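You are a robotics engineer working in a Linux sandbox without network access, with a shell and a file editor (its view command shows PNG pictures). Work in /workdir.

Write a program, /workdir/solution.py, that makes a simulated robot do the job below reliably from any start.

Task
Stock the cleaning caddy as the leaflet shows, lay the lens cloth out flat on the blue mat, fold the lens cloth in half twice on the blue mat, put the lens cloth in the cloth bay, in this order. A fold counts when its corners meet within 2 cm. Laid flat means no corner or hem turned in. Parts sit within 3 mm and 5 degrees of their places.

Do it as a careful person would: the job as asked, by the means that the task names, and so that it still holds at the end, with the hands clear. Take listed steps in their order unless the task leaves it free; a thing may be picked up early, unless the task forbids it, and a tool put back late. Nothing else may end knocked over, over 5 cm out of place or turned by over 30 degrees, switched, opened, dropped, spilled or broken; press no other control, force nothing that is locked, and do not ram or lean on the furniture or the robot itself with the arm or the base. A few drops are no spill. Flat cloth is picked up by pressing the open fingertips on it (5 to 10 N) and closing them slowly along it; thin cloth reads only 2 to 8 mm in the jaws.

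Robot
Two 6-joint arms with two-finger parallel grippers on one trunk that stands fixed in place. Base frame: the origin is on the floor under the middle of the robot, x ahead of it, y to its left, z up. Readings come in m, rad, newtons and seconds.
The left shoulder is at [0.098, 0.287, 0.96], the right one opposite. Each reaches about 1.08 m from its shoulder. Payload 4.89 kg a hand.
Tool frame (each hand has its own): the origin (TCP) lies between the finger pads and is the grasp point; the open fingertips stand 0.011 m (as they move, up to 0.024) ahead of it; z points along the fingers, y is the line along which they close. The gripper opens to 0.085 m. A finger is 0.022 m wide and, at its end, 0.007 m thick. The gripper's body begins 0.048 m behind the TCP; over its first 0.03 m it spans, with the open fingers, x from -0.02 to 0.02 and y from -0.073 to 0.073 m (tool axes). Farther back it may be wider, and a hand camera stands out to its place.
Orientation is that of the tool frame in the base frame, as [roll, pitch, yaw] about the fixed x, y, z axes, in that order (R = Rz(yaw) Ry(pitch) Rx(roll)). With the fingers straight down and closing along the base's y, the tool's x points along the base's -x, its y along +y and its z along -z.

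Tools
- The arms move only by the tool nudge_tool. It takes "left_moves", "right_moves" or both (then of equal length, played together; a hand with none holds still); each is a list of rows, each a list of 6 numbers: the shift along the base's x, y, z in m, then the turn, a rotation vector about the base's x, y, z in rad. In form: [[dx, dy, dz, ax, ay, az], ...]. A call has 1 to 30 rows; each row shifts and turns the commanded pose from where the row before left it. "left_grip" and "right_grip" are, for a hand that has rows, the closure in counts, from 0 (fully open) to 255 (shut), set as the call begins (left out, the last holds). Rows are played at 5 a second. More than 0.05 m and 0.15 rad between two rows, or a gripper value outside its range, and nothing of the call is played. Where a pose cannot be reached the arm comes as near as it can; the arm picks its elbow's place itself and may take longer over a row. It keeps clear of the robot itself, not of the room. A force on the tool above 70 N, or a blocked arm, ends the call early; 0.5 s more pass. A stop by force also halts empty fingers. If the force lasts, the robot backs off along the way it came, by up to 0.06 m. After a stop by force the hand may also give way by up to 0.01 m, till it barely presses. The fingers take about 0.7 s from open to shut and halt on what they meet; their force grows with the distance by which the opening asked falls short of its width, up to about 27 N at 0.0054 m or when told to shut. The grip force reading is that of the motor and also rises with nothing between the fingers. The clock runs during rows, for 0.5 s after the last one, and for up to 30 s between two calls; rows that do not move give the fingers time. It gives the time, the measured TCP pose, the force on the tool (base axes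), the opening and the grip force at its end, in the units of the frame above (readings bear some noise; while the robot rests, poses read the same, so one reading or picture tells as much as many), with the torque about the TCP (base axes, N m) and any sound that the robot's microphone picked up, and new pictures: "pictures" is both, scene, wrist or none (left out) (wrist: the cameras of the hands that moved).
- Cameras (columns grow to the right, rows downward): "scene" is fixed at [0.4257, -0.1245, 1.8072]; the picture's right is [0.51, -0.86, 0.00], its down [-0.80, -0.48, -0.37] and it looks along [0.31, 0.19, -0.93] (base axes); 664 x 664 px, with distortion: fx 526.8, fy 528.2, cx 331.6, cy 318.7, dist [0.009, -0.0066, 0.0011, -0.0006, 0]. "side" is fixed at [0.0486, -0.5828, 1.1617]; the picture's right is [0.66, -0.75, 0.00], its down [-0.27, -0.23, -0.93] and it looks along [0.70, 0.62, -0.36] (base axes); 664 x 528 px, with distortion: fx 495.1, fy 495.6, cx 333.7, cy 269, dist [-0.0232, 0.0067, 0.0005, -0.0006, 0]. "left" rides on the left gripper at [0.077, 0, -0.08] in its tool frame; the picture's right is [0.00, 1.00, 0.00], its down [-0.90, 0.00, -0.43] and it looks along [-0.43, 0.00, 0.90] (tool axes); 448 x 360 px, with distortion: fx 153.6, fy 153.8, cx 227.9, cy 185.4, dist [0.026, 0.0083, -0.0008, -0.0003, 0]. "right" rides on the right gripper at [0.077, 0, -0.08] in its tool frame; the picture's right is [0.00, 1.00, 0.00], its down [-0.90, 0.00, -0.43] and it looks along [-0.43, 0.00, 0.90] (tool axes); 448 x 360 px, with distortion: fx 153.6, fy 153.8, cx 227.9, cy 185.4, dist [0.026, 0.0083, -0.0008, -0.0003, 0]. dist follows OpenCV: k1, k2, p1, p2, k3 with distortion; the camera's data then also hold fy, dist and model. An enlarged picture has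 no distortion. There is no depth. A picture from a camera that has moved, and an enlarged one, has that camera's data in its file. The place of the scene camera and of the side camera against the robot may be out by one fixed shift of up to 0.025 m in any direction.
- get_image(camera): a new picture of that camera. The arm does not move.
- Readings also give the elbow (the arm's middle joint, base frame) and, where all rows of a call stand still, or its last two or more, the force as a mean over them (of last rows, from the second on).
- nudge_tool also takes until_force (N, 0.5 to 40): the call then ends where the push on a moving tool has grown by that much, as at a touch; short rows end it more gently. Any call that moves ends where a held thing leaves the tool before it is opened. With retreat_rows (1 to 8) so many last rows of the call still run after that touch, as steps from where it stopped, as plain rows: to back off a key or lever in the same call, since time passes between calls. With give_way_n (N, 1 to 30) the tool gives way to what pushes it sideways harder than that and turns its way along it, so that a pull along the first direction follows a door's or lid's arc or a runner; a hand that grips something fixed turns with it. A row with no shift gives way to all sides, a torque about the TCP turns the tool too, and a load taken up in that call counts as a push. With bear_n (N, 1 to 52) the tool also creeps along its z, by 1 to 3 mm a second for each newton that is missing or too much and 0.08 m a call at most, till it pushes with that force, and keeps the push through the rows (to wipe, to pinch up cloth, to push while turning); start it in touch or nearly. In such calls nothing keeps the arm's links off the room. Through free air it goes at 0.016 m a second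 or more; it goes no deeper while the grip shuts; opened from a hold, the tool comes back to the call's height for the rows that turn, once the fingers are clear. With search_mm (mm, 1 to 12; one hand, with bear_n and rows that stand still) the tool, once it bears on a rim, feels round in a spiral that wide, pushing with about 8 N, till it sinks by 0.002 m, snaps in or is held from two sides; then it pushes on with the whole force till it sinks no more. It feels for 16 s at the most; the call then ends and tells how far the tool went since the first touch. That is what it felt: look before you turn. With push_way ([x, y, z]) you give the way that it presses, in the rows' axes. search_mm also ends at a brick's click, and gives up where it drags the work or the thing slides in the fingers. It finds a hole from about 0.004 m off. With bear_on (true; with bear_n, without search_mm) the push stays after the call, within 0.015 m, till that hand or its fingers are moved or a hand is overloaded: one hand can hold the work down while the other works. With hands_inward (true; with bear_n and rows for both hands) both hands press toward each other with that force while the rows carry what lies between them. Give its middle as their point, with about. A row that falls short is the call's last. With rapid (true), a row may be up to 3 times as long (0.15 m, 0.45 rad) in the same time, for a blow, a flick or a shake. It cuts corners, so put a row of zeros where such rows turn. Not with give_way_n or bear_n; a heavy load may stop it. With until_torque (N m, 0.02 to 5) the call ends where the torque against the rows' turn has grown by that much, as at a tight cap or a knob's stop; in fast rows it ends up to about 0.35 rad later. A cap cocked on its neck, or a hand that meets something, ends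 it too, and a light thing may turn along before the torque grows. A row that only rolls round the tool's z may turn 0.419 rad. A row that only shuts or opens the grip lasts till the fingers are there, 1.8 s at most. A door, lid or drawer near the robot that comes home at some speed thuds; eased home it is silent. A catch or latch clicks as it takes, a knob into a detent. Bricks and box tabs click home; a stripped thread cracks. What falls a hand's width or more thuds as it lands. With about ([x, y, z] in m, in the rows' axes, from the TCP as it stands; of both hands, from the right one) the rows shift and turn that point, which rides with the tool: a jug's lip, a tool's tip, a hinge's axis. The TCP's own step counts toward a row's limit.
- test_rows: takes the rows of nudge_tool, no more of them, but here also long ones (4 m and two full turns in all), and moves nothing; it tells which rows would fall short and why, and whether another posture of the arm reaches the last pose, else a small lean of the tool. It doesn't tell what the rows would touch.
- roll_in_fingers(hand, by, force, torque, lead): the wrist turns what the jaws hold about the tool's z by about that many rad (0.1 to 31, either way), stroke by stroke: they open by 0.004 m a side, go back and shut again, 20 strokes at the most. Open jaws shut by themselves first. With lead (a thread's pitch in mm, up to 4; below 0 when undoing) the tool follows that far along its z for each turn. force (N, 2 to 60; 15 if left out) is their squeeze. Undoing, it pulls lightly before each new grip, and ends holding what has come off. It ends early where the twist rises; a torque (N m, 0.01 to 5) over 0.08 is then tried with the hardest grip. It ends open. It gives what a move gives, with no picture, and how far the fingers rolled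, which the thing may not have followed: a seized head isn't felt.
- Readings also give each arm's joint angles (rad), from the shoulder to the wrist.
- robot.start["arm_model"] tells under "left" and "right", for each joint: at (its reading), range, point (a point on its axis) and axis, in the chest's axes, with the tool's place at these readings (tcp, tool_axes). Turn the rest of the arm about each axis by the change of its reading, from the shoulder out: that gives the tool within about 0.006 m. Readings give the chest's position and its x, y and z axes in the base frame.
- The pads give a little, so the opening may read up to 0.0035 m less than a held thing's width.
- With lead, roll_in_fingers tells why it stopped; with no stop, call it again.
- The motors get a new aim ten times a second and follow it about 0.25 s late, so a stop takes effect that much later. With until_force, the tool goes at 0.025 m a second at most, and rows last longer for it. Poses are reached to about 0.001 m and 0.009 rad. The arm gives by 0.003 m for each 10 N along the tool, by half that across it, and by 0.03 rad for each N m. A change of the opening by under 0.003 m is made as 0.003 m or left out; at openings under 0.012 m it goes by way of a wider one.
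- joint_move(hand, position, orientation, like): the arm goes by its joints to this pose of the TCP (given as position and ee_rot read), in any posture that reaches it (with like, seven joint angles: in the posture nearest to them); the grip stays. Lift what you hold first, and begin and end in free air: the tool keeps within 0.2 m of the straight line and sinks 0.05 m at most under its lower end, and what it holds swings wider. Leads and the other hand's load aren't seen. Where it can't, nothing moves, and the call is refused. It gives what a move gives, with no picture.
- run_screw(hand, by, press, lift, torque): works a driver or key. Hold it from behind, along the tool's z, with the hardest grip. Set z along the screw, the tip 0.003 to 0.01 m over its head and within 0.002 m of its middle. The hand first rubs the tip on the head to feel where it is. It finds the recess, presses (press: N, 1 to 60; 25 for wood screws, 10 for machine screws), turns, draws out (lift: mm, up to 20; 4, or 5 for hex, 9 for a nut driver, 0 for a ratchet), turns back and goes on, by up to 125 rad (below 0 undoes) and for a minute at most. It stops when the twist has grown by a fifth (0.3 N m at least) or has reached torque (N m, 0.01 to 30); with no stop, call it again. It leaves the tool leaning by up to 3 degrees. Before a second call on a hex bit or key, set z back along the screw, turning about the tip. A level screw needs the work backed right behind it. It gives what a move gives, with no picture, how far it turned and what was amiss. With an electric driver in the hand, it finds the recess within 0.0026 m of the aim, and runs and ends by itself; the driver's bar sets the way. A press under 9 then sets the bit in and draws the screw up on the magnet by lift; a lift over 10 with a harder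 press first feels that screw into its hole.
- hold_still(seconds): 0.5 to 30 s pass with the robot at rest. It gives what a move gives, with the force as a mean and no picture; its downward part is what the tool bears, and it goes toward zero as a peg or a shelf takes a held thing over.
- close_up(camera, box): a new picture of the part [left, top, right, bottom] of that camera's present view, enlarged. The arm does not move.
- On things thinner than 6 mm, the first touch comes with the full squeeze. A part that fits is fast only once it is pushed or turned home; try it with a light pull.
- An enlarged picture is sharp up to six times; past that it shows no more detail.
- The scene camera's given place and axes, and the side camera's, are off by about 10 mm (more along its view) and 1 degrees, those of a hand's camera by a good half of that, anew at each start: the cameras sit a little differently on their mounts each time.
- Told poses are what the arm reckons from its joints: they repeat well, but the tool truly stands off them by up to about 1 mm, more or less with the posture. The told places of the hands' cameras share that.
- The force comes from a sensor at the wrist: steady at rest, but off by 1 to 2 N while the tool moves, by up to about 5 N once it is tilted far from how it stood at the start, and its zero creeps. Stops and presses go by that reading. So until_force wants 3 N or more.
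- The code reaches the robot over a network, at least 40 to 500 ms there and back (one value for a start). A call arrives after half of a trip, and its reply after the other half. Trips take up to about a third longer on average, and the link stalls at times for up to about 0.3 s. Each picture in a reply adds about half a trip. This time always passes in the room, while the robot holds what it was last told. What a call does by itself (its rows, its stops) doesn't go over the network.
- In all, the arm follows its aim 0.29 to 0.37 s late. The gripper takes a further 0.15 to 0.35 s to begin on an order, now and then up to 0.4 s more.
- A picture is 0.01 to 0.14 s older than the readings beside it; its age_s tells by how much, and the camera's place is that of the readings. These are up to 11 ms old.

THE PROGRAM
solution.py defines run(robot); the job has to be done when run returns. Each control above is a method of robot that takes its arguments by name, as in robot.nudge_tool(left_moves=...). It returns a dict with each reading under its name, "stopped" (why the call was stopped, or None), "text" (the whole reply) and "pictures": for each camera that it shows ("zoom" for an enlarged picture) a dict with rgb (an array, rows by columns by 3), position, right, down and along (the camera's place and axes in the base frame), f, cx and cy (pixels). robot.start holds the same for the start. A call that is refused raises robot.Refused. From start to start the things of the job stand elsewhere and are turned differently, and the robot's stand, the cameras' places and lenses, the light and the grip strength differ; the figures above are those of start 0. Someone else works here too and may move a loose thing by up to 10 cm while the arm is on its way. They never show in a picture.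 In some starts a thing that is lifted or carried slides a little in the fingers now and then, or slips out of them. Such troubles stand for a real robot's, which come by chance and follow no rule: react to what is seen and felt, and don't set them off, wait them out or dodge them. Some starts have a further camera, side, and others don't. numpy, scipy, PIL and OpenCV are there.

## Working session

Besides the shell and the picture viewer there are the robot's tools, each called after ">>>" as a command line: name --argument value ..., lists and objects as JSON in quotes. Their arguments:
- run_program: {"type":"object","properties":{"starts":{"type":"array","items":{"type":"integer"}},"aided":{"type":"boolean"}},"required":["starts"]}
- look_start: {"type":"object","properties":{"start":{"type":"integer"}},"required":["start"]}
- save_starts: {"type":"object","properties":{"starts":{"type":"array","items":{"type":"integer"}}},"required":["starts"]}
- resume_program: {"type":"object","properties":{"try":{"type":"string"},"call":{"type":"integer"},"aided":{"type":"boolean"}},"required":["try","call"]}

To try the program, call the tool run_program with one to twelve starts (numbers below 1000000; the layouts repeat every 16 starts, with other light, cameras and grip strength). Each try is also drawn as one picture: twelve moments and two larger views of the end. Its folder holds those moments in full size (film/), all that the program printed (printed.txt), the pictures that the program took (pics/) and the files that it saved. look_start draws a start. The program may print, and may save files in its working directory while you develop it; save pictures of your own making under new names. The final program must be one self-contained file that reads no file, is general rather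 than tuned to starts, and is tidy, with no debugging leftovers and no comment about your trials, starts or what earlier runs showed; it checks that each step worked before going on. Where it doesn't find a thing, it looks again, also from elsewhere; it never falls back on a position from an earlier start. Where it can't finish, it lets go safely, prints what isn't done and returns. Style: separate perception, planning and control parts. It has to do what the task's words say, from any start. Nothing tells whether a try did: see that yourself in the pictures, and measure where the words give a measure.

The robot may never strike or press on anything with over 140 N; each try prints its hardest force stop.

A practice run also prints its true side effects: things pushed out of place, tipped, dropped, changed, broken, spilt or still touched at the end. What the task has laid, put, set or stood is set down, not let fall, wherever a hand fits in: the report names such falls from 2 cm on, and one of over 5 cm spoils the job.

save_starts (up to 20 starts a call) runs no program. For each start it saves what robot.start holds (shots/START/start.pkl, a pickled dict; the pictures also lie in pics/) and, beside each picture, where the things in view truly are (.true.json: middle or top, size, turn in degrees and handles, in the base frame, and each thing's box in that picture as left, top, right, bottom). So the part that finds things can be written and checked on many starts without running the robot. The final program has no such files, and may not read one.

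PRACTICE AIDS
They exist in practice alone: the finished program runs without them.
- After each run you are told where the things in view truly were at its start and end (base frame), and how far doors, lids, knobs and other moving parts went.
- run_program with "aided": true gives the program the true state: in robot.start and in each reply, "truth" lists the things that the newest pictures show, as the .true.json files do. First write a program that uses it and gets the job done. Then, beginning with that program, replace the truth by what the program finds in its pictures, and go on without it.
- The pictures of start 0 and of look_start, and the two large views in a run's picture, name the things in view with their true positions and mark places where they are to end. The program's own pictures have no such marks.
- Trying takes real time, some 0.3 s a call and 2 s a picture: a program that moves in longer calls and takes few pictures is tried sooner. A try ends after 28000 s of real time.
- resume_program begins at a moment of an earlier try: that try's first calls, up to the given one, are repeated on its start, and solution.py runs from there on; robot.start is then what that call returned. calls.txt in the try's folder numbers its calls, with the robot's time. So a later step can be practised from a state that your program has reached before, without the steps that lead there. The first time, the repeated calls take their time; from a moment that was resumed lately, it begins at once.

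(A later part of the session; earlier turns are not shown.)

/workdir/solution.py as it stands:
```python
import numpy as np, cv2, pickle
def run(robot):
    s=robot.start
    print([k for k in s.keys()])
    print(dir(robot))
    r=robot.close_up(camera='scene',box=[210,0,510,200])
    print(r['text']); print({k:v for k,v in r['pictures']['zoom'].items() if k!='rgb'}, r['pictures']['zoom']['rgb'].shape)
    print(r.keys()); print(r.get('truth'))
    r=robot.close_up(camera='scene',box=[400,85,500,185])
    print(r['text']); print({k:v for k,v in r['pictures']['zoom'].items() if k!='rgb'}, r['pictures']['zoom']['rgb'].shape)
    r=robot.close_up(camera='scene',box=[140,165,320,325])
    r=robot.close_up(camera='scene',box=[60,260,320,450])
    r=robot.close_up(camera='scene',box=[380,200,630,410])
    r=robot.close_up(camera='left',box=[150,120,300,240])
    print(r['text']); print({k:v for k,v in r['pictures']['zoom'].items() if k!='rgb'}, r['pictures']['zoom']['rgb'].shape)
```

View /workdir/runs/002_start5/pics/001_zoom.png

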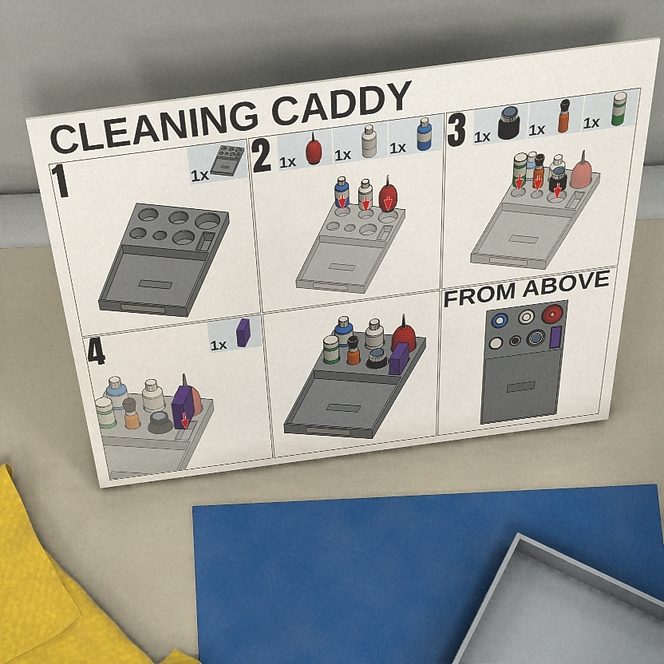

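View /workdir/runs/002_start5/pics/002_zoom.png

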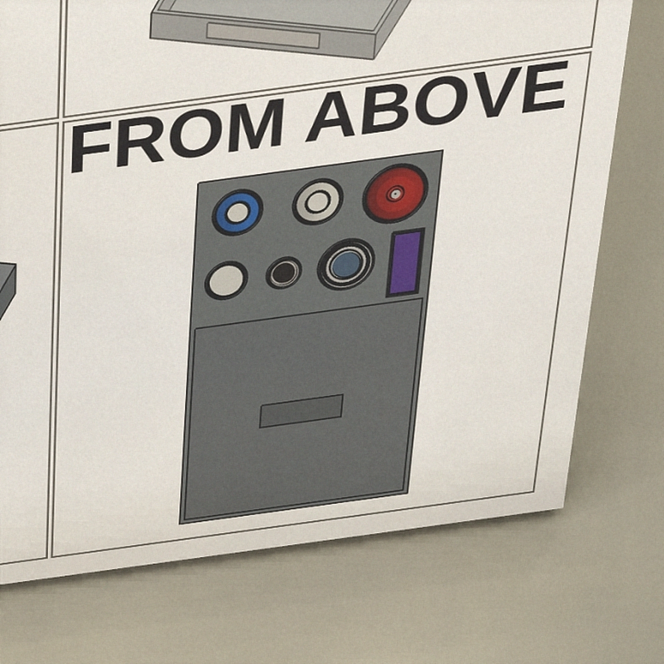

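View /workdir/runs/002_start5/pics/003_zoom.png

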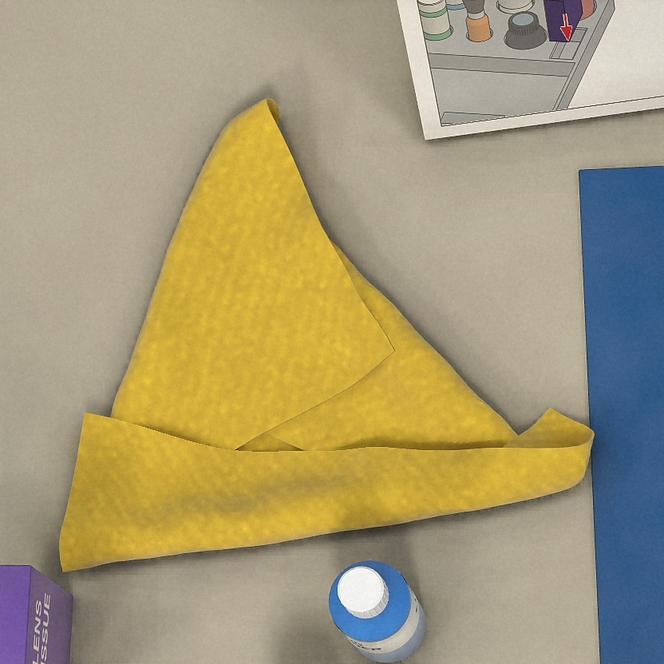

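View /workdir/runs/002_start5/pics/004_zoom.png

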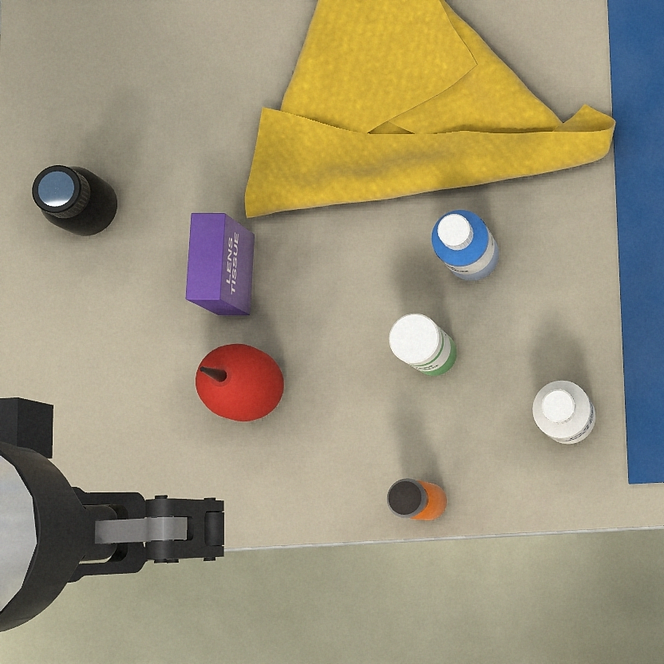

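View /workdir/runs/002_start5/pics/005_zoom.png

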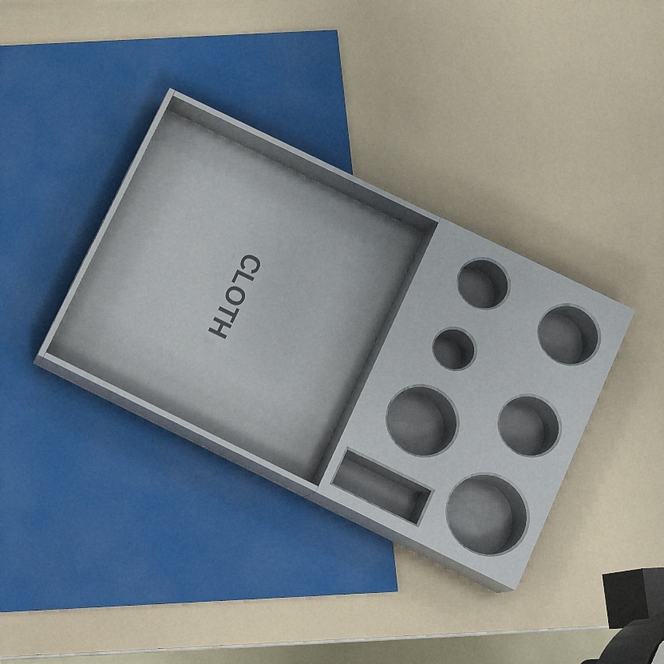

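```bash
mkdir -p /workdir/dev && cd /workdir && cat > dev/base.py <<'EOF'
import numpy as np, cv2, pickle, time
from scipy.spatial.transform import Rotation as Rot
np.set_printoptions(precision=4, suppress=True, linewidth=160)
UP=np.array([0,0,1.])
def rv(v): return Rot.from_rotvec(np.asarray(v,float)).as_matrix()
def logR(R): return Rot.from_matrix(R).as_rotvec()
RD=np.diag([-1.,1,-1])
def down(yaw=0.,tilt=0.,tdir=None):
    """fingers down; yaw about z (0: closing along y, camera toward the robot); tilt: fingers point toward azimuth tdir"""
    R=rv([0,0,yaw])@RD
    if tilt:
        a=yaw if tdir is None else tdir
        R=rv(np.array([np.sin(a),-np.cos(a),0])*tilt)@R
    return R
class Bot:
    def __init__(s,robot):
        s.r=robot; s.last=dict(robot.start); s.truth={}
        s.note(robot.start)
    def note(s,r):
        for t in r.get('truth',[]) or []: s.truth[t['name']]=t
        for k,v in r.items():
            if k.startswith(('left_','right_','clock')): s.last[k]=v
        return r
    def pos(s,h): return np.array(s.last[h+'_position'],float)
    def R(s,h): return Rot.from_euler('xyz',s.last[h+'_ee_rot']).as_matrix()
    def F(s,h): return np.array(s.last[h+'_force'],float)
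    def op(s,h): return s.last[h+'_opening']
    def nudge(s,**k): return s.note(s.r.nudge_tool(**k))
    def path(s,paths,step=0.045,astep=0.14,grip=None,hold=0,**kw):
        """paths: hand -> list of (p,R)"""
        n=len(next(iter(paths.values())))
        cur={h:(s.pos(h),s.R(h)) for h in paths}; rows={h:[] for h in paths}
        for i in range(n):
            d={}
            for h in paths:
                p,R=paths[h][i]; p=cur[h][0] if p is None else np.asarray(p,float); R=cur[h][1] if R is None else R
                d[h]=(p-cur[h][0],logR(R@cur[h][1].T)); cur[h]=(p,R)
            m=max(1,max(int(np.ceil(max(np.linalg.norm(a)/step,np.linalg.norm(b)/astep))) for a,b in d.values()))
            for h in paths: rows[h]+=[list(np.r_[d[h][0],d[h][1]]/m)]*m
        for h in paths: rows[h]+=[[0]*6]*hold
        N=len(next(iter(rows.values())))
        pics=kw.pop('pictures',None)
        for a in range(0,N,30):
            k={h+'_moves':[[float(x) for x in r] for r in rows[h][a:a+30]] for h in paths}
            if grip: k.update({h+'_grip':int(g) for h,g in grip.items()})
            if pics and a+30>=N: k['pictures']=pics
            r=s.nudge(**k,**kw)
            if r['stopped']: print('stopped:',r['stopped']); break
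        return r
    def go(s,h,p=None,R=None,grip=None,**kw):
        return s.path({h:[(p,R)]},grip=None if grip is None else {h:grip},**kw)
    def rel(s,h,d,**kw): return s.go(h,s.pos(h)+np.array(d),**kw)
    def grip(s,h,g,n=1,**kw): return s.nudge(**{h+'_moves':[[0]*6]*n,h+'_grip':int(g)},**kw)
    def pic(s,c): return s.note(s.r.get_image(camera=c))['pictures'][c]
    def zoom(s,c,box): return s.note(s.r.close_up(camera=c,box=[int(b) for b in box]))['pictures']['zoom']
    def st(s,h,tag=''): print(tag,h,'t',s.last['clock'],s.pos(h),'F',s.F(h),'op',s.op(h),'ff',s.last[h+'_finger_force'])
def proj(c,P):
    P=np.atleast_2d(P)-c['position']; z=P@c['along']; x=P@c['right']/z; y=P@c['down']/z
    if 'dist' in c:
        k1,k2,p1,p2,k3=c['dist']; r2=x*x+y*y; g=1+k1*r2+k2*r2*r2+k3*r2**3
        x,y=x*g+2*p1*x*y+p2*(r2+2*x*x),y*g+p1*(r2+2*y*y)+2*p2*x*y
    return np.c_[c['f']*x+c['cx'],c.get('fy',c['f'])*y+c['cy']]
def boxat(c,P,rad):
    u=proj(c,P)[0]; r=rad*c['f']/((np.array(P)-c['position'])@c['along']); H,W=c['rgb'].shape[:2]
    r=min(r,H/2-1); x=np.clip(u[0],r,W-r); y=np.clip(u[1],r,H-r)
    return [x-r,y-r,x+r,y+r]
def counts(w): return int(np.clip(round(255*(1-w/0.085)),0,255))
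EOF
cat > dev/e1.py <<'EOF'
def run(robot):
    b=Bot(robot)
    c=b.truth['cleaning caddy']; a=np.radians(c['yaw']); Rc=rv([0,0,a]); C=np.array(c['centre'])
    # gripper opening against counts
    for g in (60,128,200,230,255,0):
        r=b.grip('right',g); print(g,b.op('right'),b.last['right_finger_force'],b.last['clock'])
    print(r['text'])
    P=C+Rc@np.array([0.0975,-0.0,0]); P[2]=0.85
    yaw=(a+np.pi/2+np.pi/2)%np.pi-np.pi/2
    r=b.go('right',P,down(yaw),grip=counts(0.03),pictures='both'); b.st('right'); print(r['text'])
    P[2]=0.772
    r=b.go('right',P,step=0.02,pictures='wrist'); b.st('right')
    b.grip('right',255,pictures='wrist'); b.st('right')
    r=b.rel('right',[0,-0.2,0],step=0.01,pictures='both'); b.st('right');print(r['text'])
    r=b.rel('right',[0,0,0.02],step=0.005,pictures='both'); b.st('right')
    r=b.note(robot.hold_still(seconds=1)); print(r['text'])
    r=b.rel('right',[0,0,-0.02],step=0.005); b.st('right')
    b.grip('right',counts(0.03))
    b.rel('right',[0,0,0.1],pictures='both')
EOF
cat dev/base.py dev/e1.py > solution.py
```

```text
(no output)
```

>>> run_program --starts '[5]' --aided true

```text
start 5: the program ran to its end; ended at 32 s after 15 calls; force stops 0; side effects: none; picture: runs/003_start5/film.png
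truly, at the start (base frame, m): cleaning caddy middle [0.792, -0.235, 0.757], turned 150.0 degrees; lens cleaner bottle middle [0.787, 0.214, 0.786], turned 135.0 degrees; rinse bottle middle [0.674, 0.153, 0.786], turned -128.0 degrees; air blower middle [0.704, 0.36, 0.801], turned 109.0 degrees; swab tube middle [0.721, 0.241, 0.782], turned -17.0 degrees; lens brush middle [0.623, 0.247, 0.787], turned -171.0 degrees; loupe middle [0.835, 0.475, 0.767], turned 164.0 degrees; lens tissue pack middle [0.782, 0.373, 0.776], turned 177.0 degrees; lens cloth middle [0.906, 0.259, 0.747], its own corners [[0.894, 0.351, 0.756], [0.889, 0.133, 0.741], [0.914, 0.297, 0.744], [0.916, 0.204, 0.757]], 35% lying open; blue mat top [0.818, -0.075, 0.742], turned -90.0 degrees; cloth bay top [0.825, -0.177, 0.747], turned 150.0 degrees
truly, at the end (base frame, m): cleaning caddy middle [0.793, -0.435, 0.756], turned 150.0 degrees; lens cleaner bottle middle [0.787, 0.214, 0.786], turned 135.0 degrees; rinse bottle middle [0.674, 0.153, 0.786], turned -128.0 degrees; air blower middle [0.704, 0.36, 0.801], turned 109.0 degrees; swab tube middle [0.721, 0.241, 0.782], turned -17.0 degrees; lens brush middle [0.623, 0.247, 0.787], turned -171.0 degrees; loupe middle [0.835, 0.475, 0.767], turned 164.0 degrees; lens tissue pack middle [0.782, 0.373, 0.776], turned 177.0 degrees; lens cloth middle [0.906, 0.259, 0.747], its own corners [[0.894, 0.351, 0.756], [0.889, 0.133, 0.741], [0.914, 0.297, 0.744], [0.916, 0.204, 0.757]], 35% lying open; blue mat top [0.818, -0.075, 0.742], turned -90.0 degrees; cloth bay top [0.826, -0.378, 0.746], turned 150.0 degrees
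.0, 1.648, 1.761, 1.571, -0.124]
left_elbow: [0.108, 0.419, 1.382]
right_position: [0.7077, -0.1867, 0.8491]
right_ee_rot: [-3.141, 0.004, -2.091]
right_force: [0.4, 0.0, -0.1]
right_wrist_torque: [0.0, 0.04, 0.01]
right_opening: 0.0296
right_finger_force: 0.0
right_joint angles: [0.148, 0.62, 0.0, 1.531, 2.152, 1.569, -0.902]
right_elbow: [0.3029, -0.376, 1.306]
right joints allow a turn about the tool's z of: [3.84, -2.094]
chest position: [0.0001, -0.0002, 0.96]
chest axes: [[1.0, 0.0002, 0.0], [-0.0002, 1.0, 0.0001], [0.0, -0.0001, 1.0]]
 right t 14.6 [ 0.7075 -0.1865  0.773 ] F [ 0.4 -0.3  0.1] op 0.0296 ff 0.0
 right t 16.4 [ 0.7073 -0.1865  0.7723] F [0.  0.4 0. ] op 0.0039 ff 28.2
 right t 21.7 [ 0.7078 -0.386   0.7715] F [ 0.2  2.3 -0.6] op 0.0039 ff 27.8
clock: 21.7
left_position: [0.6053, 0.3523, 1.0672]
left_ee_rot: [3.141, 0.002, 3.14]
left_force: [0.3, 0.0, 0.2]
left_wrist_torque: [-0.02, 0.04, 0.0]
left_opening: 0.085
left_finger_force: 0.1
left_joint angles: [-0.124, 0.112, 0.0, 1.648, 1.761, 1.571, -0.124]
left_elbow: [0.108, 0.419, 1.382]
right_position: [0.7078, -0.386, 0.7715]
right_ee_rot: [3.138, -0.002, -2.087]
right_force: [0.2, 2.3, -0.6]
right_wrist_torque: [-0.03, 0.15, 0.22]
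right_opening: 0.0039
right_finger_force: 27.8
right_joint angles: [-0.155, 0.663, 0.0, 1.705, 2.367, 1.571, -1.21]
right_elbow: [0.3203, -0.4541, 1.2951]
right joints allow a turn about the tool's z of: [4.189, -1.745]
chest position: [0.0001, -0.0001, 0.96]
chest axes: [[1.0, 0.0, -0.0001], [0.0, 1.0, 0.0], [0.0001, 0.0, 1.0]]
 right t 23.9 [ 0.7078 -0.3859  0.7921] F [-0.1 -0.4 -6. ] op 0.0039 ff 28.2
clock: 26.1
left_position: [0.6054, 0.3522, 1.0672]
left_ee_rot: [3.141, 0.002, 3.14]
left_force: [0.1, 0.0, 0.6]
left_mean force: [0.07, -0.07, 0.49]
left_wrist_torque: [-0.02, 0.0, 0.0]
left_opening: 0.085
left_finger_force: 0.1
left_joint angles: [-0.124, 0.112, 0.0, 1.648, 1.761, 1.571, -0.124]
left_elbow: [0.108, 0.419, 1.382]
right_position: [0.7073, -0.3866, 0.7922]
right_ee_rot: [-3.141, 0.002, -2.096]
right_force: [0.1, -0.3, -5.8]
right_mean force: [0.17, -0.3, -5.93]
right_wrist_torque: [0.63, 0.38, 0.0]
right_opening: 0.0039
right_finger_force: 27.8
right_joint angles: [-0.157, 0.627, 0.0, 1.702, 2.33, 1.569, -1.203]
right_elbow: [0.3071, -0.4521, 1.304]
chest position: [0.0001, -0.0002, 0.96]
chest axes: [[1.0, 0.0, -0.0002], [0.0, 1.0, 0.0001], [0.0002, -0.0001, 1.0]]
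 right t 28.1 [ 0.7076 -0.3859  0.7728] F [ 0.   0.1 -4.9] op 0.0039 ff 28.2
```

```bash
cd /workdir; d=$(ls -d runs/*/ | tail -1); cat $d/printed.txt | cut -c1-200; cat $d/calls.txt
```

```text
60 0.0651 0.0 1.2
128 0.0425 0.2 2.9
200 0.0183 0.1 4.4
230 0.009 0.1 6.0
255 0.0 25.2 7.7
0 0.085 0.1 9.8
clock: 9.8
left_position: [0.6053, 0.352, 1.0672]
left_ee_rot: [3.141, 0.002, 3.14]
left_force: [0.1, -0.2, -0.1]
left_mean force: [0.04, -0.04, -0.11]
left_wrist_torque: [0.03, 0.02, 0.01]
left_opening: 0.085
left_finger_force: 0.1
left_joint angles: [-0.122, 0.112, 0.0, 1.648, 1.761, 1.571, -0.124]
left_elbow: [0.108, 0.419, 1.382]
right_position: [0.5627, -0.2385, 1.0554]
right_ee_rot: [3.141, 0.0, -3.141]
right_force: [0.1, -0.3, -0.2]
right_mean force: [0.07, -0.3, -0.23]
right_wrist_torque: [0.04, 0.01, 0.01]
right_opening: 0.085
right_finger_force: 0.1
right_joint angles: [0.093, 0.082, 0.0, 1.71, 1.792, 1.571, 0.093]
right_elbow: [0.0939, -0.41, 1.3839]
right joints allow a turn about the tool's z of: [2.967, -3.142]
chest position: [0.0, -0.0001, 0.96]
chest axes: [[1.0, 0.0, 0.0], [0.0, 1.0, 0.0], [0.0, 0.0, 1.0]]
 right t 12.5 [ 0.7077 -0.1867  0.8491] F [ 0.4  0.  -0.1] op 0.0296 ff 0.0
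clock: 12.5
left_position: [0.6053, 0.3522, 1.0673]
left_ee_rot: [3.141, 0.002, 3.14]
left_force: [0.2, 0.1, 0.4]
left_wrist_torque: [-0.04, 0.04, 0.01]
left_opening: 0.085
left_finger_force: 0.1
left_joint angles: [-0.122, 0.112, 0.0, 1.648, 1.761, 1.571, -0.124]
left_elbow: [0.108, 0.419, 1.382]
right_position: [0.7077, -0.1867, 0.8491]
right_ee_rot: [-3.141, 0.004, -2.091]
right_force: [0.4, 0.0, -0.1]
right_wrist_torque: [0.0, 0.04, 0.01]
right_opening: 0.0296
right_finger_force: 0.0
right_joint angles: [0.148, 0.62, 0.0, 1.531, 2.152, 1.569, -0.902]
right_elbow: [0.3029, -0.376, 1.306]
right joints allow a turn about the tool's z of: [3.84, -2.094]
chest position: [0.0001, -0.0002, 0.96]
chest axes: [[1.0, 0.0002, 0.0], [-0.0002, 1.0, 0.0001], [0.0, -0.0001, 1.0]]
 right t 14.6 [ 0.7075 -0.1865  0.773 ] F [ 0.4 -0.3  0.1] op 0.0296 ff 0.0
 right t 16.4 [ 0.7073 -0.1865  0.7723] F [0.  0.4 0. ] op 0.0039 ff 28.2
 right t 21.7 [ 0.7078 -0.386   0.7715] F [ 0.2  2.3 -0.6] op 0.0039 ff 27.8
clock: 21.7
left_position: [0.6053, 0.3523, 1.0672]
left_ee_rot: [3.141, 0.002, 3.14]
left_force: [0.3, 0.0, 0.2]
left_wrist_torque: [-0.02, 0.04, 0.0]
left_opening: 0.085
left_finger_force: 0.1
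left_joint angles: [-0.124, 0.112, 0.0, 1.648, 1.761, 1.571, -0.124]
left_elbow: [0.108, 0.419, 1.382]
right_position: [0.7078, -0.386, 0.7715]
right_ee_rot: [3.138, -0.002, -2.087]
right_force: [0.2, 2.3, -0.6]
right_wrist_torque: [-0.03, 0.15, 0.22]
right_opening: 0.0039
right_finger_force: 27.8
right_joint angles: [-0.155, 0.663, 0.0, 1.705, 2.367, 1.571, -1.21]
right_elbow: [0.3203, -0.4541, 1.2951]
right joints allow a turn about the tool's z of: [4.189, -1.745]
chest position: [0.0001, -0.0001, 0.96]
chest axes: [[1.0, 0.0, -0.0001], [0.0, 1.0, 0.0], [0.0001, 0.0, 1.0]]
 right t 23.9 [ 0.7078 -0.3859  0.7921] F [-0.1 -0.4 -6. ] op 0.0039 ff 28.2
clock: 26.1
left_position: [0.6054, 0.3522, 1.0672]
left_ee_rot: [3.141, 0.002, 3.14]
left_force: [0.1, 0.0, 0.6]
left_mean force: [0.07, -0.07, 0.49]
left_wrist_torque: [-0.02, 0.0, 0.0]
left_opening: 0.085
left_finger_force: 0.1
left_joint angles: [-0.124, 0.112, 0.0, 1.648, 1.761, 1.571, -0.124]
left_elbow: [0.108, 0.419, 1.382]
right_position: [0.7073, -0.3866, 0.7922]
right_ee_rot: [-3.141, 0.002, -2.096]
right_force: [0.1, -0.3, -5.8]
right_mean force: [0.17, -0.3, -5.93]
right_wrist_torque: [0.63, 0.38, 0.0]
right_opening: 0.0039
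right_finger_force: 27.8
right_joint angles: [-0.157, 0.627, 0.0, 1.702, 2.33, 1.569, -1.203]
right_elbow: [0.3071, -0.4521, 1.304]
chest position: [0.0001, -0.0002, 0.96]
chest axes: [[1.0, 0.0, -0.0002], [0.0, 1.0, 0.0001], [0.0002, -0.0001, 1.0]]
 right t 28.1 [ 0.7076 -0.3859  0.7728] F [ 0.   0.1 -4.9] op 0.0039 ff 28.2
1 1.2 s nudge_tool
2 2.9 s nudge_tool
3 4.4 s nudge_tool
4 6.0 s nudge_tool
5 7.7 s nudge_tool
6 9.8 s nudge_tool
7 12.5 s nudge_tool
8 14.6 s nudge_tool
9 16.4 s nudge_tool
10 21.7 s nudge_tool
11 23.9 s nudge_tool
12 26.1 s hold_still
13 28.1 s nudge_tool
14 29.6 s nudge_tool
15 31.2 s nudge_tool
```

```bash
cd /workdir && cat >> dev/base.py <<'EOF'
import builtins
_log=open('log.txt','w')
def print(*a,**k): builtins.print(*a,file=_log,flush=True,**k)
def save(name,c): cv2.imwrite(name+'.png',c['rgb'][:,:,::-1])
def look(b,name,P,rad,cams=('scene','side')):
    ims=[]
    for c in cams:
        z=b.zoom(c,boxat(b.r.start['pictures'][c],P,rad))['rgb']; ims.append(cv2.resize(z,(int(z.shape[1]*400/z.shape[0]),400),interpolation=cv2.INTER_AREA))
    cv2.imwrite(name+'.png',np.hstack(ims)[:,:,::-1])
def cl(b,tag=''):
    t=b.truth['lens cloth']; print(tag,'cloth',t['own_corners'],{k:v for k,v in t.items() if k not in('own_corners','corners','name')})
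EOF
cat > dev/e2.py <<'EOF'
def run(robot):
    b=Bot(robot); cl(b)
    A=np.array(b.truth['lens cloth']['own_corners'][0])
    P=A+[-0.015,-0.02,0]
    b.go('right',[0.55,-0.45,1.0])
    b.go('left',[P[0],P[1],0.92],down(-0.8),grip=counts(0.035))
    b.go('left',[P[0],P[1],0.80],pictures='wrist'); b.st('left')
    r=b.rel('left',[0,0,-0.05],step=0.005,until_force=4); b.st('left')
    r=b.nudge(left_moves=[[0]*6]*3,bear_n=7,pictures='wrist'); b.st('left'); print(r['text'][:300])
    for w in (0.028,0.02,0.012,0.0):
        r=b.nudge(left_moves=[[0]*6]*2,bear_n=7,left_grip=counts(w)); b.st('left')
    b.zoom('left',[150,170,300,290])
    b.rel('left',[0,0,0.06],step=0.01); b.st('left'); 
    b.zoom('left',[150,170,300,290])
    look(b,'a',b.pos('left'),0.12); cl(b)
    b.go('left',[0.88,0.2,1.05],step=0.02); b.st('left')
    look(b,'b',[0.88,0.2,0.9],0.25); cl(b)
    b.go('left',[0.8,0.1,1.25],step=0.02); b.st('left')
    look(b,'c',[0.8,0.1,1.0],0.3); cl(b)
    b.go('left',[0.75,-0.0,1.25],step=0.02); b.st('left')
    look(b,'d',[0.75,0.0,1.0],0.3); cl(b)
EOF
cat dev/base.py dev/e2.py > solution.py
```

```text
(no output)
```

>>> run_program --starts '[14]' --aided true

```text
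start 14: the program ran to its end; ended at 30 s after 23 calls; force stops 0; side effects: cc cloth is still touched; picture: runs/004_start14/film.png
truly, at the start (base frame, m): cleaning caddy middle [0.79, -0.414, 0.755], turned 96.0 degrees; lens cleaner bottle middle [0.714, 0.153, 0.786], turned -45.0 degrees; rinse bottle middle [0.643, 0.147, 0.786], turned -80.0 degrees; air blower middle [0.799, 0.206, 0.801], turned -88.0 degrees; swab tube middle [0.646, 0.393, 0.782], turned -19.0 degrees; lens brush middle [0.775, 0.454, 0.787], turned 88.0 degrees; loupe middle [0.757, 0.372, 0.767], turned 134.0 degrees; lens tissue pack middle [0.684, 0.22, 0.776], turned -158.0 degrees; lens cloth middle [0.906, 0.259, 0.747], its own corners [[0.894, 0.351, 0.756], [0.889, 0.133, 0.741], [0.914, 0.297, 0.744], [0.916, 0.204, 0.757]], 35% lying open; blue mat top [0.818, -0.075, 0.742], turned -90.0 degrees; cloth bay top [0.855, -0.406, 0.744], turned 96.0 degrees
truly, at the end (base frame, m): cleaning caddy middle [0.79, -0.414, 0.755], turned 96.0 degrees; lens cleaner bottle middle [0.714, 0.153, 0.786], turned -45.0 degrees; rinse bottle middle [0.643, 0.147, 0.786], turned -80.0 degrees; air blower middle [0.799, 0.206, 0.801], turned -88.0 degrees; swab tube middle [0.646, 0.393, 0.782], turned -19.0 degrees; lens brush middle [0.775, 0.454, 0.787], turned 88.0 degrees; loupe middle [0.757, 0.372, 0.767], turned 134.0 degrees; lens tissue pack middle [0.684, 0.22, 0.776], turned -158.0 degrees; lens cloth middle [0.859, 0.135, 1.014], its own corners [[0.849, 0.158, 1.096], [0.891, 0.121, 0.878], [0.893, 0.114, 1.045], [0.908, 0.102, 1.008]], 12% lying open; blue mat top [0.818, -0.075, 0.742], turned -90.0 degrees; cloth bay top [0.855, -0.406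, 0.744], turned 96.0 degrees
```

```bash
cd /workdir; d=$(ls -d runs/*/ | tail -1); ls $d $d/pics | tr '\n' ' '; cat $d/log.txt | cut -c1-220
```

```text
runs/004_start14/: a.png b.png c.png calls.txt d.png film film.png log.txt pics printed.txt solution.py  runs/004_start14//pics: 000_left.json 000_left.png 000_right.json 000_right.png 000_scene.json 000_scene.png 000_side.json 000_side.png 003_left.json 003_left.png 006_left.json 006_left.png 013_zoom.json 013_zoom.png 015_zoom.json 015_zoom.png 016_zoom.json 016_zoom.png 017_zoom.json 017_zoom.png 020_zoom.json 020_zoom.png 021_zoom.json 021_zoom.png 023_zoom.json 023_zoom.png 024_zoom.json 024_zoom.png 026_zoom.json 026_zoom.png 027_zoom.json 027_zoom.png  cloth [[0.894, 0.351, 0.756], [0.889, 0.133, 0.741], [0.914, 0.297, 0.744], [0.916, 0.204, 0.757]] {'centre': [0.906, 0.259, 0.747], 'top_z': 0.766, 'lies_open': 0.35}
 left t 5.4 [0.8788 0.3316 0.8001] F [0.7 0.5 0.5] op 0.0355 ff 0.1
stopped: stopped in row 10 (left hand): the force on the tool changed by as much as was asked; the commanded pose now lies on the row's line, as far along as the tool got
 left t 8.1 [0.8795 0.3315 0.7663] F [0.2 0.5 2.1] op 0.0355 ff 0.1
 left t 9.4 [0.8796 0.3318 0.7655] F [-0.8  1.   6.3] op 0.0355 ff 1.1
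clock: 9.4
left_position: [0.8796, 0.3318, 0.7655]
left_ee_rot: [3.142, 0.002, 2.34]
left_force: [-0.8, 1.0, 6.3]
left_mean force: [-0.28, 0.99, 4.73]
left_wrist_torque: [-0.13, 0.12, -0.01]
left_opening: 0.0355
left_finger_force: 1.1
left_joint angles: [-0.056, 1.021, 0.0, 1.012, 2.035, 1.571, -0.8
 left t 11.0 [0.8788 0.3308 0.7664] F [-0.8 -1.6  6.6] op 0.0259 ff 2.1
 left t 12.7 [0.8788 0.3309 0.7668] F [-0.2 -1.3  7.7] op 0.0166 ff 2.4
 left t 14.1 [0.8795 0.3315 0.7671] F [-0.4  0.8  7.2] op 0.0102 ff 3.2
 left t 20.0 [0.8795 0.3314 0.767 ] F [-0.9  0.1  7.6] op 0.0026 ff 8.1
 left t 22.1 [0.879  0.3311 0.8231] F [ 0.9 -0.1 -1.1] op 0.0026 ff 7.8
 cloth [[0.888, 0.34, 0.798], [0.895, 0.133, 0.741], [0.905, 0.279, 0.759], [0.903, 0.228, 0.743]] {'centre': [0.906, 0.263, 0.761], 'top_z': 0.81, 'lies_open': 0.3}
 left t 26.1 [0.8807 0.2001 1.0491] F [ 0.4 -0.2  0. ] op 0.0026 ff 7.7
 cloth [[0.889, 0.209, 1.024], [0.937, 0.169, 0.807], [0.932, 0.159, 0.975], [0.948, 0.145, 0.939]] {'centre': [0.902, 0.184, 0.942], 'top_z': 1.043, 'lies_open': 0.12}
 left t 27.9 [0.859  0.1758 1.099 ] F [ 0.7 -0.5 -0.5] op 0.0026 ff 7.7
 cloth [[0.868, 0.185, 1.074], [0.915, 0.144, 0.857], [0.911, 0.137, 1.024], [0.926, 0.123, 0.987]] {'centre': [0.879, 0.161, 0.991], 'top_z': 1.092, 'lies_open': 0.12}
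 left t 29.6 [0.84   0.1489 1.1214] F [ 0.8 -0.1  0. ] op 0.0026 ff 8.1
 cloth [[0.849, 0.158, 1.096], [0.894, 0.132, 0.878], [0.894, 0.117, 1.045], [0.911, 0.107, 1.008]] {'centre': [0.86, 0.138, 1.013], 'top_z': 1.114, 'lies_open': 0.11}
```

```bash
cd /workdir; cat > m.py <<'EOF'
#!/usr/bin/env python3
"""montage: m.py out cols height files..."""
import sys,cv2,numpy as np,os
out,cols,H=sys.argv[1],int(sys.argv[2]),int(sys.argv[3])
ims=[]
for f in sys.argv[4:]:
    i=cv2.imread(f)
    if i is None: continue
    i=cv2.resize(i,(int(i.shape[1]*H/i.shape[0]),H),interpolation=cv2.INTER_AREA)
    cv2.putText(i,os.path.basename(f)[:-4],(3,14),0,0.45,(255,0,255),1); ims.append(i)
rows=[np.hstack(ims[a:a+cols]) for a in range(0,len(ims),cols)]
W=max(r.shape[1] for r in rows)
cv2.imwrite(out,np.vstack([np.pad(r,((0,0),(0,W-r.shape[1]),(0,0))) for r in rows]))
EOF
chmod +x m.py; d=runs/004_start14; ./m.py v/1.png 4 260 $d/pics/003_left.png $d/pics/006_left.png $d/pics/013_zoom.png $d/pics/015_zoom.png;  ./m.py v/2.png 2 300 $d/a.png $d/b.png; ./m.py v/3.png 1 280 v/1.png v/2.png; cat $d/calls.txt | tr '\n' ';'
```

```text
1 2.0 s nudge_tool;2 4.1 s nudge_tool;3 5.4 s nudge_tool;4 8.1 s nudge_tool;5 9.4 s nudge_tool;6 11.0 s nudge_tool;7 12.7 s nudge_tool;8 14.1 s nudge_tool;9 20.0 s nudge_tool;10 20.1 s close_up;11 22.1 s nudge_tool;12 22.2 s close_up;13 22.3 s close_up;14 22.5 s close_up;15 26.1 s nudge_tool;16 26.2 s close_up;17 26.3 s close_up;18 27.9 s nudge_tool;19 28.0 s close_up;20 28.2 s close_up;21 29.6 s nudge_tool;22 29.7 s close_up;23 29.8 s close_up;
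```

View /workdir/v/3.png

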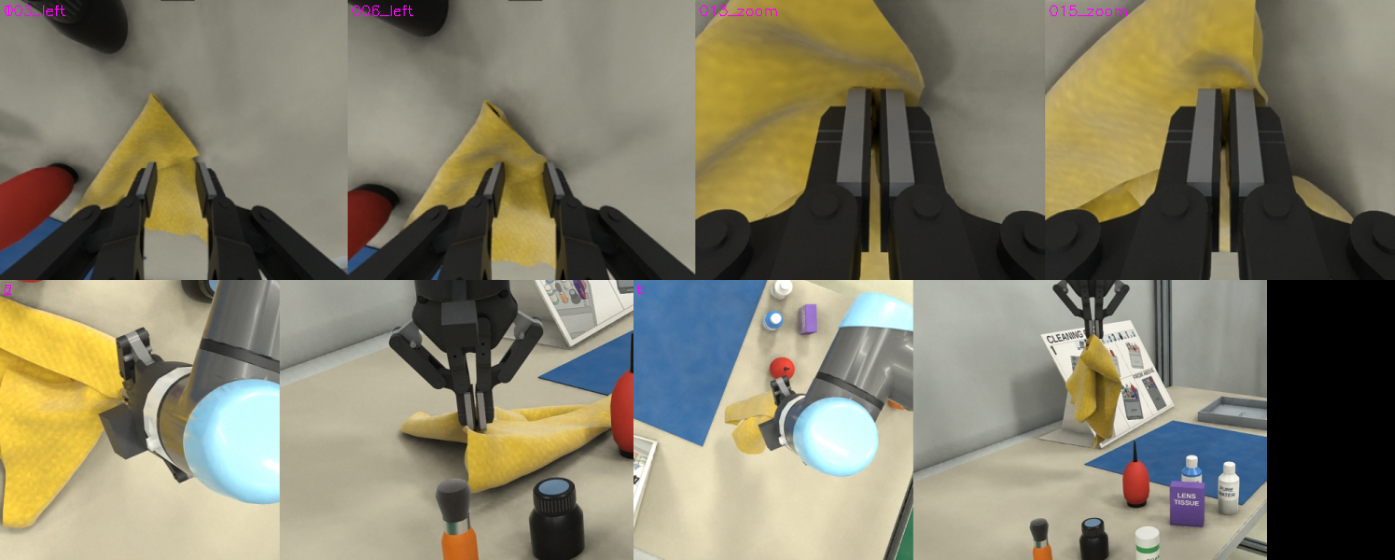

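```bash
cd /workdir; d=runs/004_start14; python3 -c "
import cv2,numpy as np
a=cv2.imread('$d/pics/017_zoom.png');b=cv2.imread('$d/pics/021_zoom.png');print(a.shape,b.shape)
a=a[100:480,100:560]; b=b[60:440,200:480]
cv2.imwrite('v/3.png',cv2.resize(np.hstack([a,b]),None,fx=1.6,fy=1.6,interpolation=cv2.INTER_CUBIC))"
```

```text
(524, 664, 3) (524, 664, 3)
```

View /workdir/v/3.png

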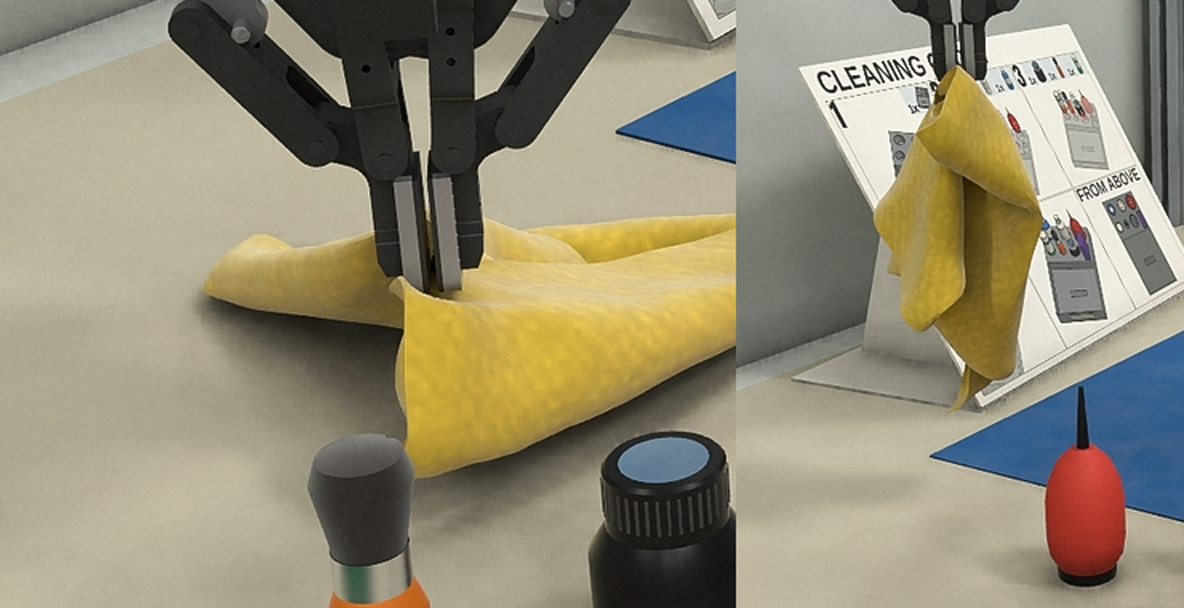

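```bash
cd /workdir && cat >> dev/base.py <<'EOF'
def pinch(b,hs,force=7,pics=None):
    """hs: hands, each a little over the cloth"""
    for h in hs:
        b.rel(h,[0,0,-0.05],step=0.005,until_force=3)
        b.nudge(**{h+'_moves':[[0]*6]*2,'bear_n':force})
        b.nudge(**{h+'_moves':[[0]*6]*1,'bear_n':force,h+'_grip':255}); b.st(h,'pinched')
EOF
cat > dev/e3.py <<'EOF'
import os
def run(robot):
    b=Bot(robot); cl(b); print(os.getcwd(), list(robot.start['pictures']))
    A=np.array(b.truth['lens cloth']['own_corners'][0])
    P=A+[0.003,0.003,0]
    b.go('right',[0.55,-0.45,1.0])
    b.go('left',[P[0],P[1],0.92],down(-0.8),grip=counts(0.025))
    b.go('left',[P[0],P[1],0.79],pictures='wrist'); b.st('left')
    pinch(b,['left'])
    b.zoom('left',[150,170,300,290])
    b.rel('left',[0,0,0.06],step=0.01); b.st('left'); 
    b.zoom('left',[150,170,300,290])
    cams=[c for c in ('scene','side') if c in robot.start['pictures']]
    look(b,'a',b.pos('left')-[0,0,0.02],0.06,cams); cl(b)
    b.go('left',[0.85,0.25,1.05],step=0.02); b.st('left')
    b.go('left',[0.75,0.1,1.2],step=0.02); b.st('left')
    look(b,'b',[0.75,0.1,1.0],0.25,cams); cl(b)
EOF
cat dev/base.py dev/e3.py > solution.py
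```

```text
(no output)
```

>>> run_program --starts '[14,30]' --aided true

```text
start 14: the program ran to its end; ended at 20 s after 15 calls; force stops 0; side effects: none; picture: runs/005_start14/film.png
truly, at the start (base frame, m): cleaning caddy middle [0.79, -0.414, 0.755], turned 96.0 degrees; lens cleaner bottle middle [0.714, 0.153, 0.786], turned -45.0 degrees; rinse bottle middle [0.643, 0.147, 0.786], turned -80.0 degrees; air blower middle [0.799, 0.206, 0.801], turned -88.0 degrees; swab tube middle [0.646, 0.393, 0.782], turned -19.0 degrees; lens brush middle [0.775, 0.454, 0.787], turned 88.0 degrees; loupe middle [0.757, 0.372, 0.767], turned 134.0 degrees; lens tissue pack middle [0.684, 0.22, 0.776], turned -158.0 degrees; lens cloth middle [0.906, 0.259, 0.747], its own corners [[0.894, 0.351, 0.756], [0.889, 0.133, 0.741], [0.914, 0.297, 0.744], [0.916, 0.204, 0.757]], 35% lying open; blue mat top [0.818, -0.075, 0.742], turned -90.0 degrees; cloth bay top [0.855, -0.406, 0.744], turned 96.0 degrees
truly, at the end (base frame, m): cleaning caddy middle [0.79, -0.414, 0.755], turned 96.0 degrees; lens cleaner bottle middle [0.714, 0.153, 0.786], turned -45.0 degrees; rinse bottle middle [0.643, 0.147, 0.786], turned -80.0 degrees; air blower middle [0.799, 0.206, 0.801], turned -88.0 degrees; swab tube middle [0.646, 0.393, 0.782], turned -19.0 degrees; lens brush middle [0.775, 0.454, 0.787], turned 88.0 degrees; loupe middle [0.757, 0.372, 0.767], turned 134.0 degrees; lens tissue pack middle [0.684, 0.22, 0.776], turned -158.0 degrees; lens cloth middle [0.907, 0.26, 0.747], its own corners [[0.901, 0.36, 0.746], [0.89, 0.133, 0.741], [0.914, 0.297, 0.744], [0.916, 0.206, 0.756]], 36% lying open; blue mat top [0.818, -0.075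, 0.742], turned -90.0 degrees; cloth bay top [0.855, -0.406, 0.744], turned 96.0 degrees

start 30: the program ran to its end; ended at 21 s after 15 calls; force stops 0; side effects: none; picture: runs/005_start30/film.png
truly, at the start (base frame, m): cleaning caddy middle [0.79, -0.413, 0.755], turned 96.0 degrees; lens cleaner bottle middle [0.713, 0.153, 0.786], turned -45.0 degrees; rinse bottle middle [0.643, 0.147, 0.786], turned -80.0 degrees; air blower middle [0.799, 0.206, 0.801], turned -88.0 degrees; swab tube middle [0.646, 0.393, 0.782], turned -19.0 degrees; lens brush middle [0.775, 0.454, 0.787], turned 88.0 degrees; loupe middle [0.757, 0.372, 0.767], turned 134.0 degrees; lens tissue pack middle [0.684, 0.22, 0.776], turned -158.0 degrees; lens cloth middle [0.906, 0.26, 0.747], its own corners [[0.894, 0.352, 0.756], [0.889, 0.134, 0.741], [0.914, 0.298, 0.744], [0.916, 0.205, 0.757]], 35% lying open; blue mat top [0.818, -0.075, 0.742], turned -90.0 degrees; cloth bay top [0.855, -0.406, 0.744], turned 96.0 degrees
truly, at the end (base frame, m): cleaning caddy middle [0.79, -0.413, 0.755], turned 96.0 degrees; lens cleaner bottle middle [0.713, 0.153, 0.786], turned -45.0 degrees; rinse bottle middle [0.643, 0.147, 0.786], turned -80.0 degrees; air blower middle [0.799, 0.206, 0.801], turned -88.0 degrees; swab tube middle [0.646, 0.393, 0.782], turned -19.0 degrees; lens brush middle [0.775, 0.454, 0.787], turned 88.0 degrees; loupe middle [0.757, 0.372, 0.767], turned 134.0 degrees; lens tissue pack middle [0.684, 0.22, 0.776], turned -158.0 degrees; lens cloth middle [0.907, 0.26, 0.747], its own corners [[0.9, 0.361, 0.747], [0.89, 0.133, 0.741], [0.914, 0.299, 0.744], [0.916, 0.207, 0.756]], 36% lying open; blue mat top [0.818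, -0.075, 0.742], turned -90.0 degrees; cloth bay top [0.855, -0.406, 0.744], turned 96.0 degrees
```

```bash
cd /workdir; for d in $(ls -d runs/*/ | tail -2); do stat -c '%y %n' $d/pics/000_left.png $d/film.png; cat $d/log.txt | cut -c1-220; done;  ./m.py v/3.png 2 330 $(for d in $(ls -d runs/*/ | tail -2); do echo $d/a.png $d/b.png; done)
```

```text
1970-01-01 00:00:00.000000000 +0000 runs/005_start14//pics/000_left.png
1970-01-01 00:00:00.000000000 +0000 runs/005_start14//film.png
 cloth [[0.894, 0.351, 0.756], [0.889, 0.133, 0.741], [0.914, 0.297, 0.744], [0.916, 0.204, 0.757]] {'centre': [0.906, 0.259, 0.747], 'top_z': 0.766, 'lies_open': 0.35}
/workdir/runs/005_start14 ['scene', 'right', 'left', 'side']
 left t 5.7 [0.8974 0.3541 0.7905] F [ 0.3 -0.4  0.4] op 0.0253 ff 0.1
stopped: stopped in row 8 (left hand): the force on the tool changed by as much as was asked; the commanded pose now lies on the row's line, as far along as the tool got
pinched left t 10.8 [0.8974 0.3534 0.7649] F [-0.2 -1.5  6.2] op 0.0 ff 30.9
 left t 12.9 [0.8973 0.3543 0.8225] F [ 0.5  0.4 -0.4] op 0.0 ff 31.1
 cloth [[0.901, 0.36, 0.746], [0.89, 0.133, 0.741], [0.914, 0.297, 0.744], [0.916, 0.206, 0.756]] {'centre': [0.907, 0.26, 0.747], 'top_z': 0.766, 'lies_open': 0.36}
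 left t 16.7 [0.8505 0.2502 1.0493] F [ 0.3  0.4 -0.2] op 0.0 ff 31.2
 left t 19.8 [0.7498 0.0999 1.2009] F [0.5 0.3 0.3] op 0.0 ff 31.2
 cloth [[0.901, 0.36, 0.746], [0.89, 0.133, 0.741], [0.914, 0.297, 0.744], [0.916, 0.206, 0.756]] {'centre': [0.907, 0.26, 0.747], 'top_z': 0.766, 'lies_open': 0.36}
1970-01-01 00:00:00.000000000 +0000 runs/005_start30//pics/000_left.png
1970-01-01 00:00:00.000000000 +0000 runs/005_start30//film.png
 cloth [[0.894, 0.352, 0.756], [0.889, 0.134, 0.741], [0.914, 0.298, 0.744], [0.916, 0.205, 0.757]] {'centre': [0.906, 0.26, 0.747], 'top_z': 0.766, 'lies_open': 0.35}
/workdir/runs/005_start30 ['scene', 'right', 'left', 'side']
 left t 5.9 [0.8972 0.3551 0.7895] F [0.  0.  0.3] op 0.0255 ff 0.0
stopped: stopped in row 7 (left hand): the force on the tool changed by as much as was asked; the commanded pose now lies on the row's line, as far along as the tool got
pinched left t 10.9 [0.8971 0.3544 0.7658] F [-3.1 -1.9  6.3] op 0.0 ff 24.3
 left t 13.3 [0.8972 0.3553 0.8231] F [ 0.   0.6 -0.5] op 0.0 ff 24.9
 cloth [[0.9, 0.361, 0.747], [0.89, 0.133, 0.741], [0.914, 0.299, 0.744], [0.916, 0.207, 0.756]] {'centre': [0.907, 0.26, 0.747], 'top_z': 0.765, 'lies_open': 0.36}
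 left t 17.5 [0.8503 0.2501 1.0505] F [ 0.1  0.3 -0.5] op 0.0 ff 24.7
 left t 20.6 [0.7493 0.1001 1.2001] F [ 0.2  0.1 -0.3] op 0.0 ff 24.2
 cloth [[0.9, 0.361, 0.747], [0.89, 0.133, 0.741], [0.914, 0.299, 0.744], [0.916, 0.207, 0.756]] {'centre': [0.907, 0.26, 0.747], 'top_z': 0.765, 'lies_open': 0.36}
```

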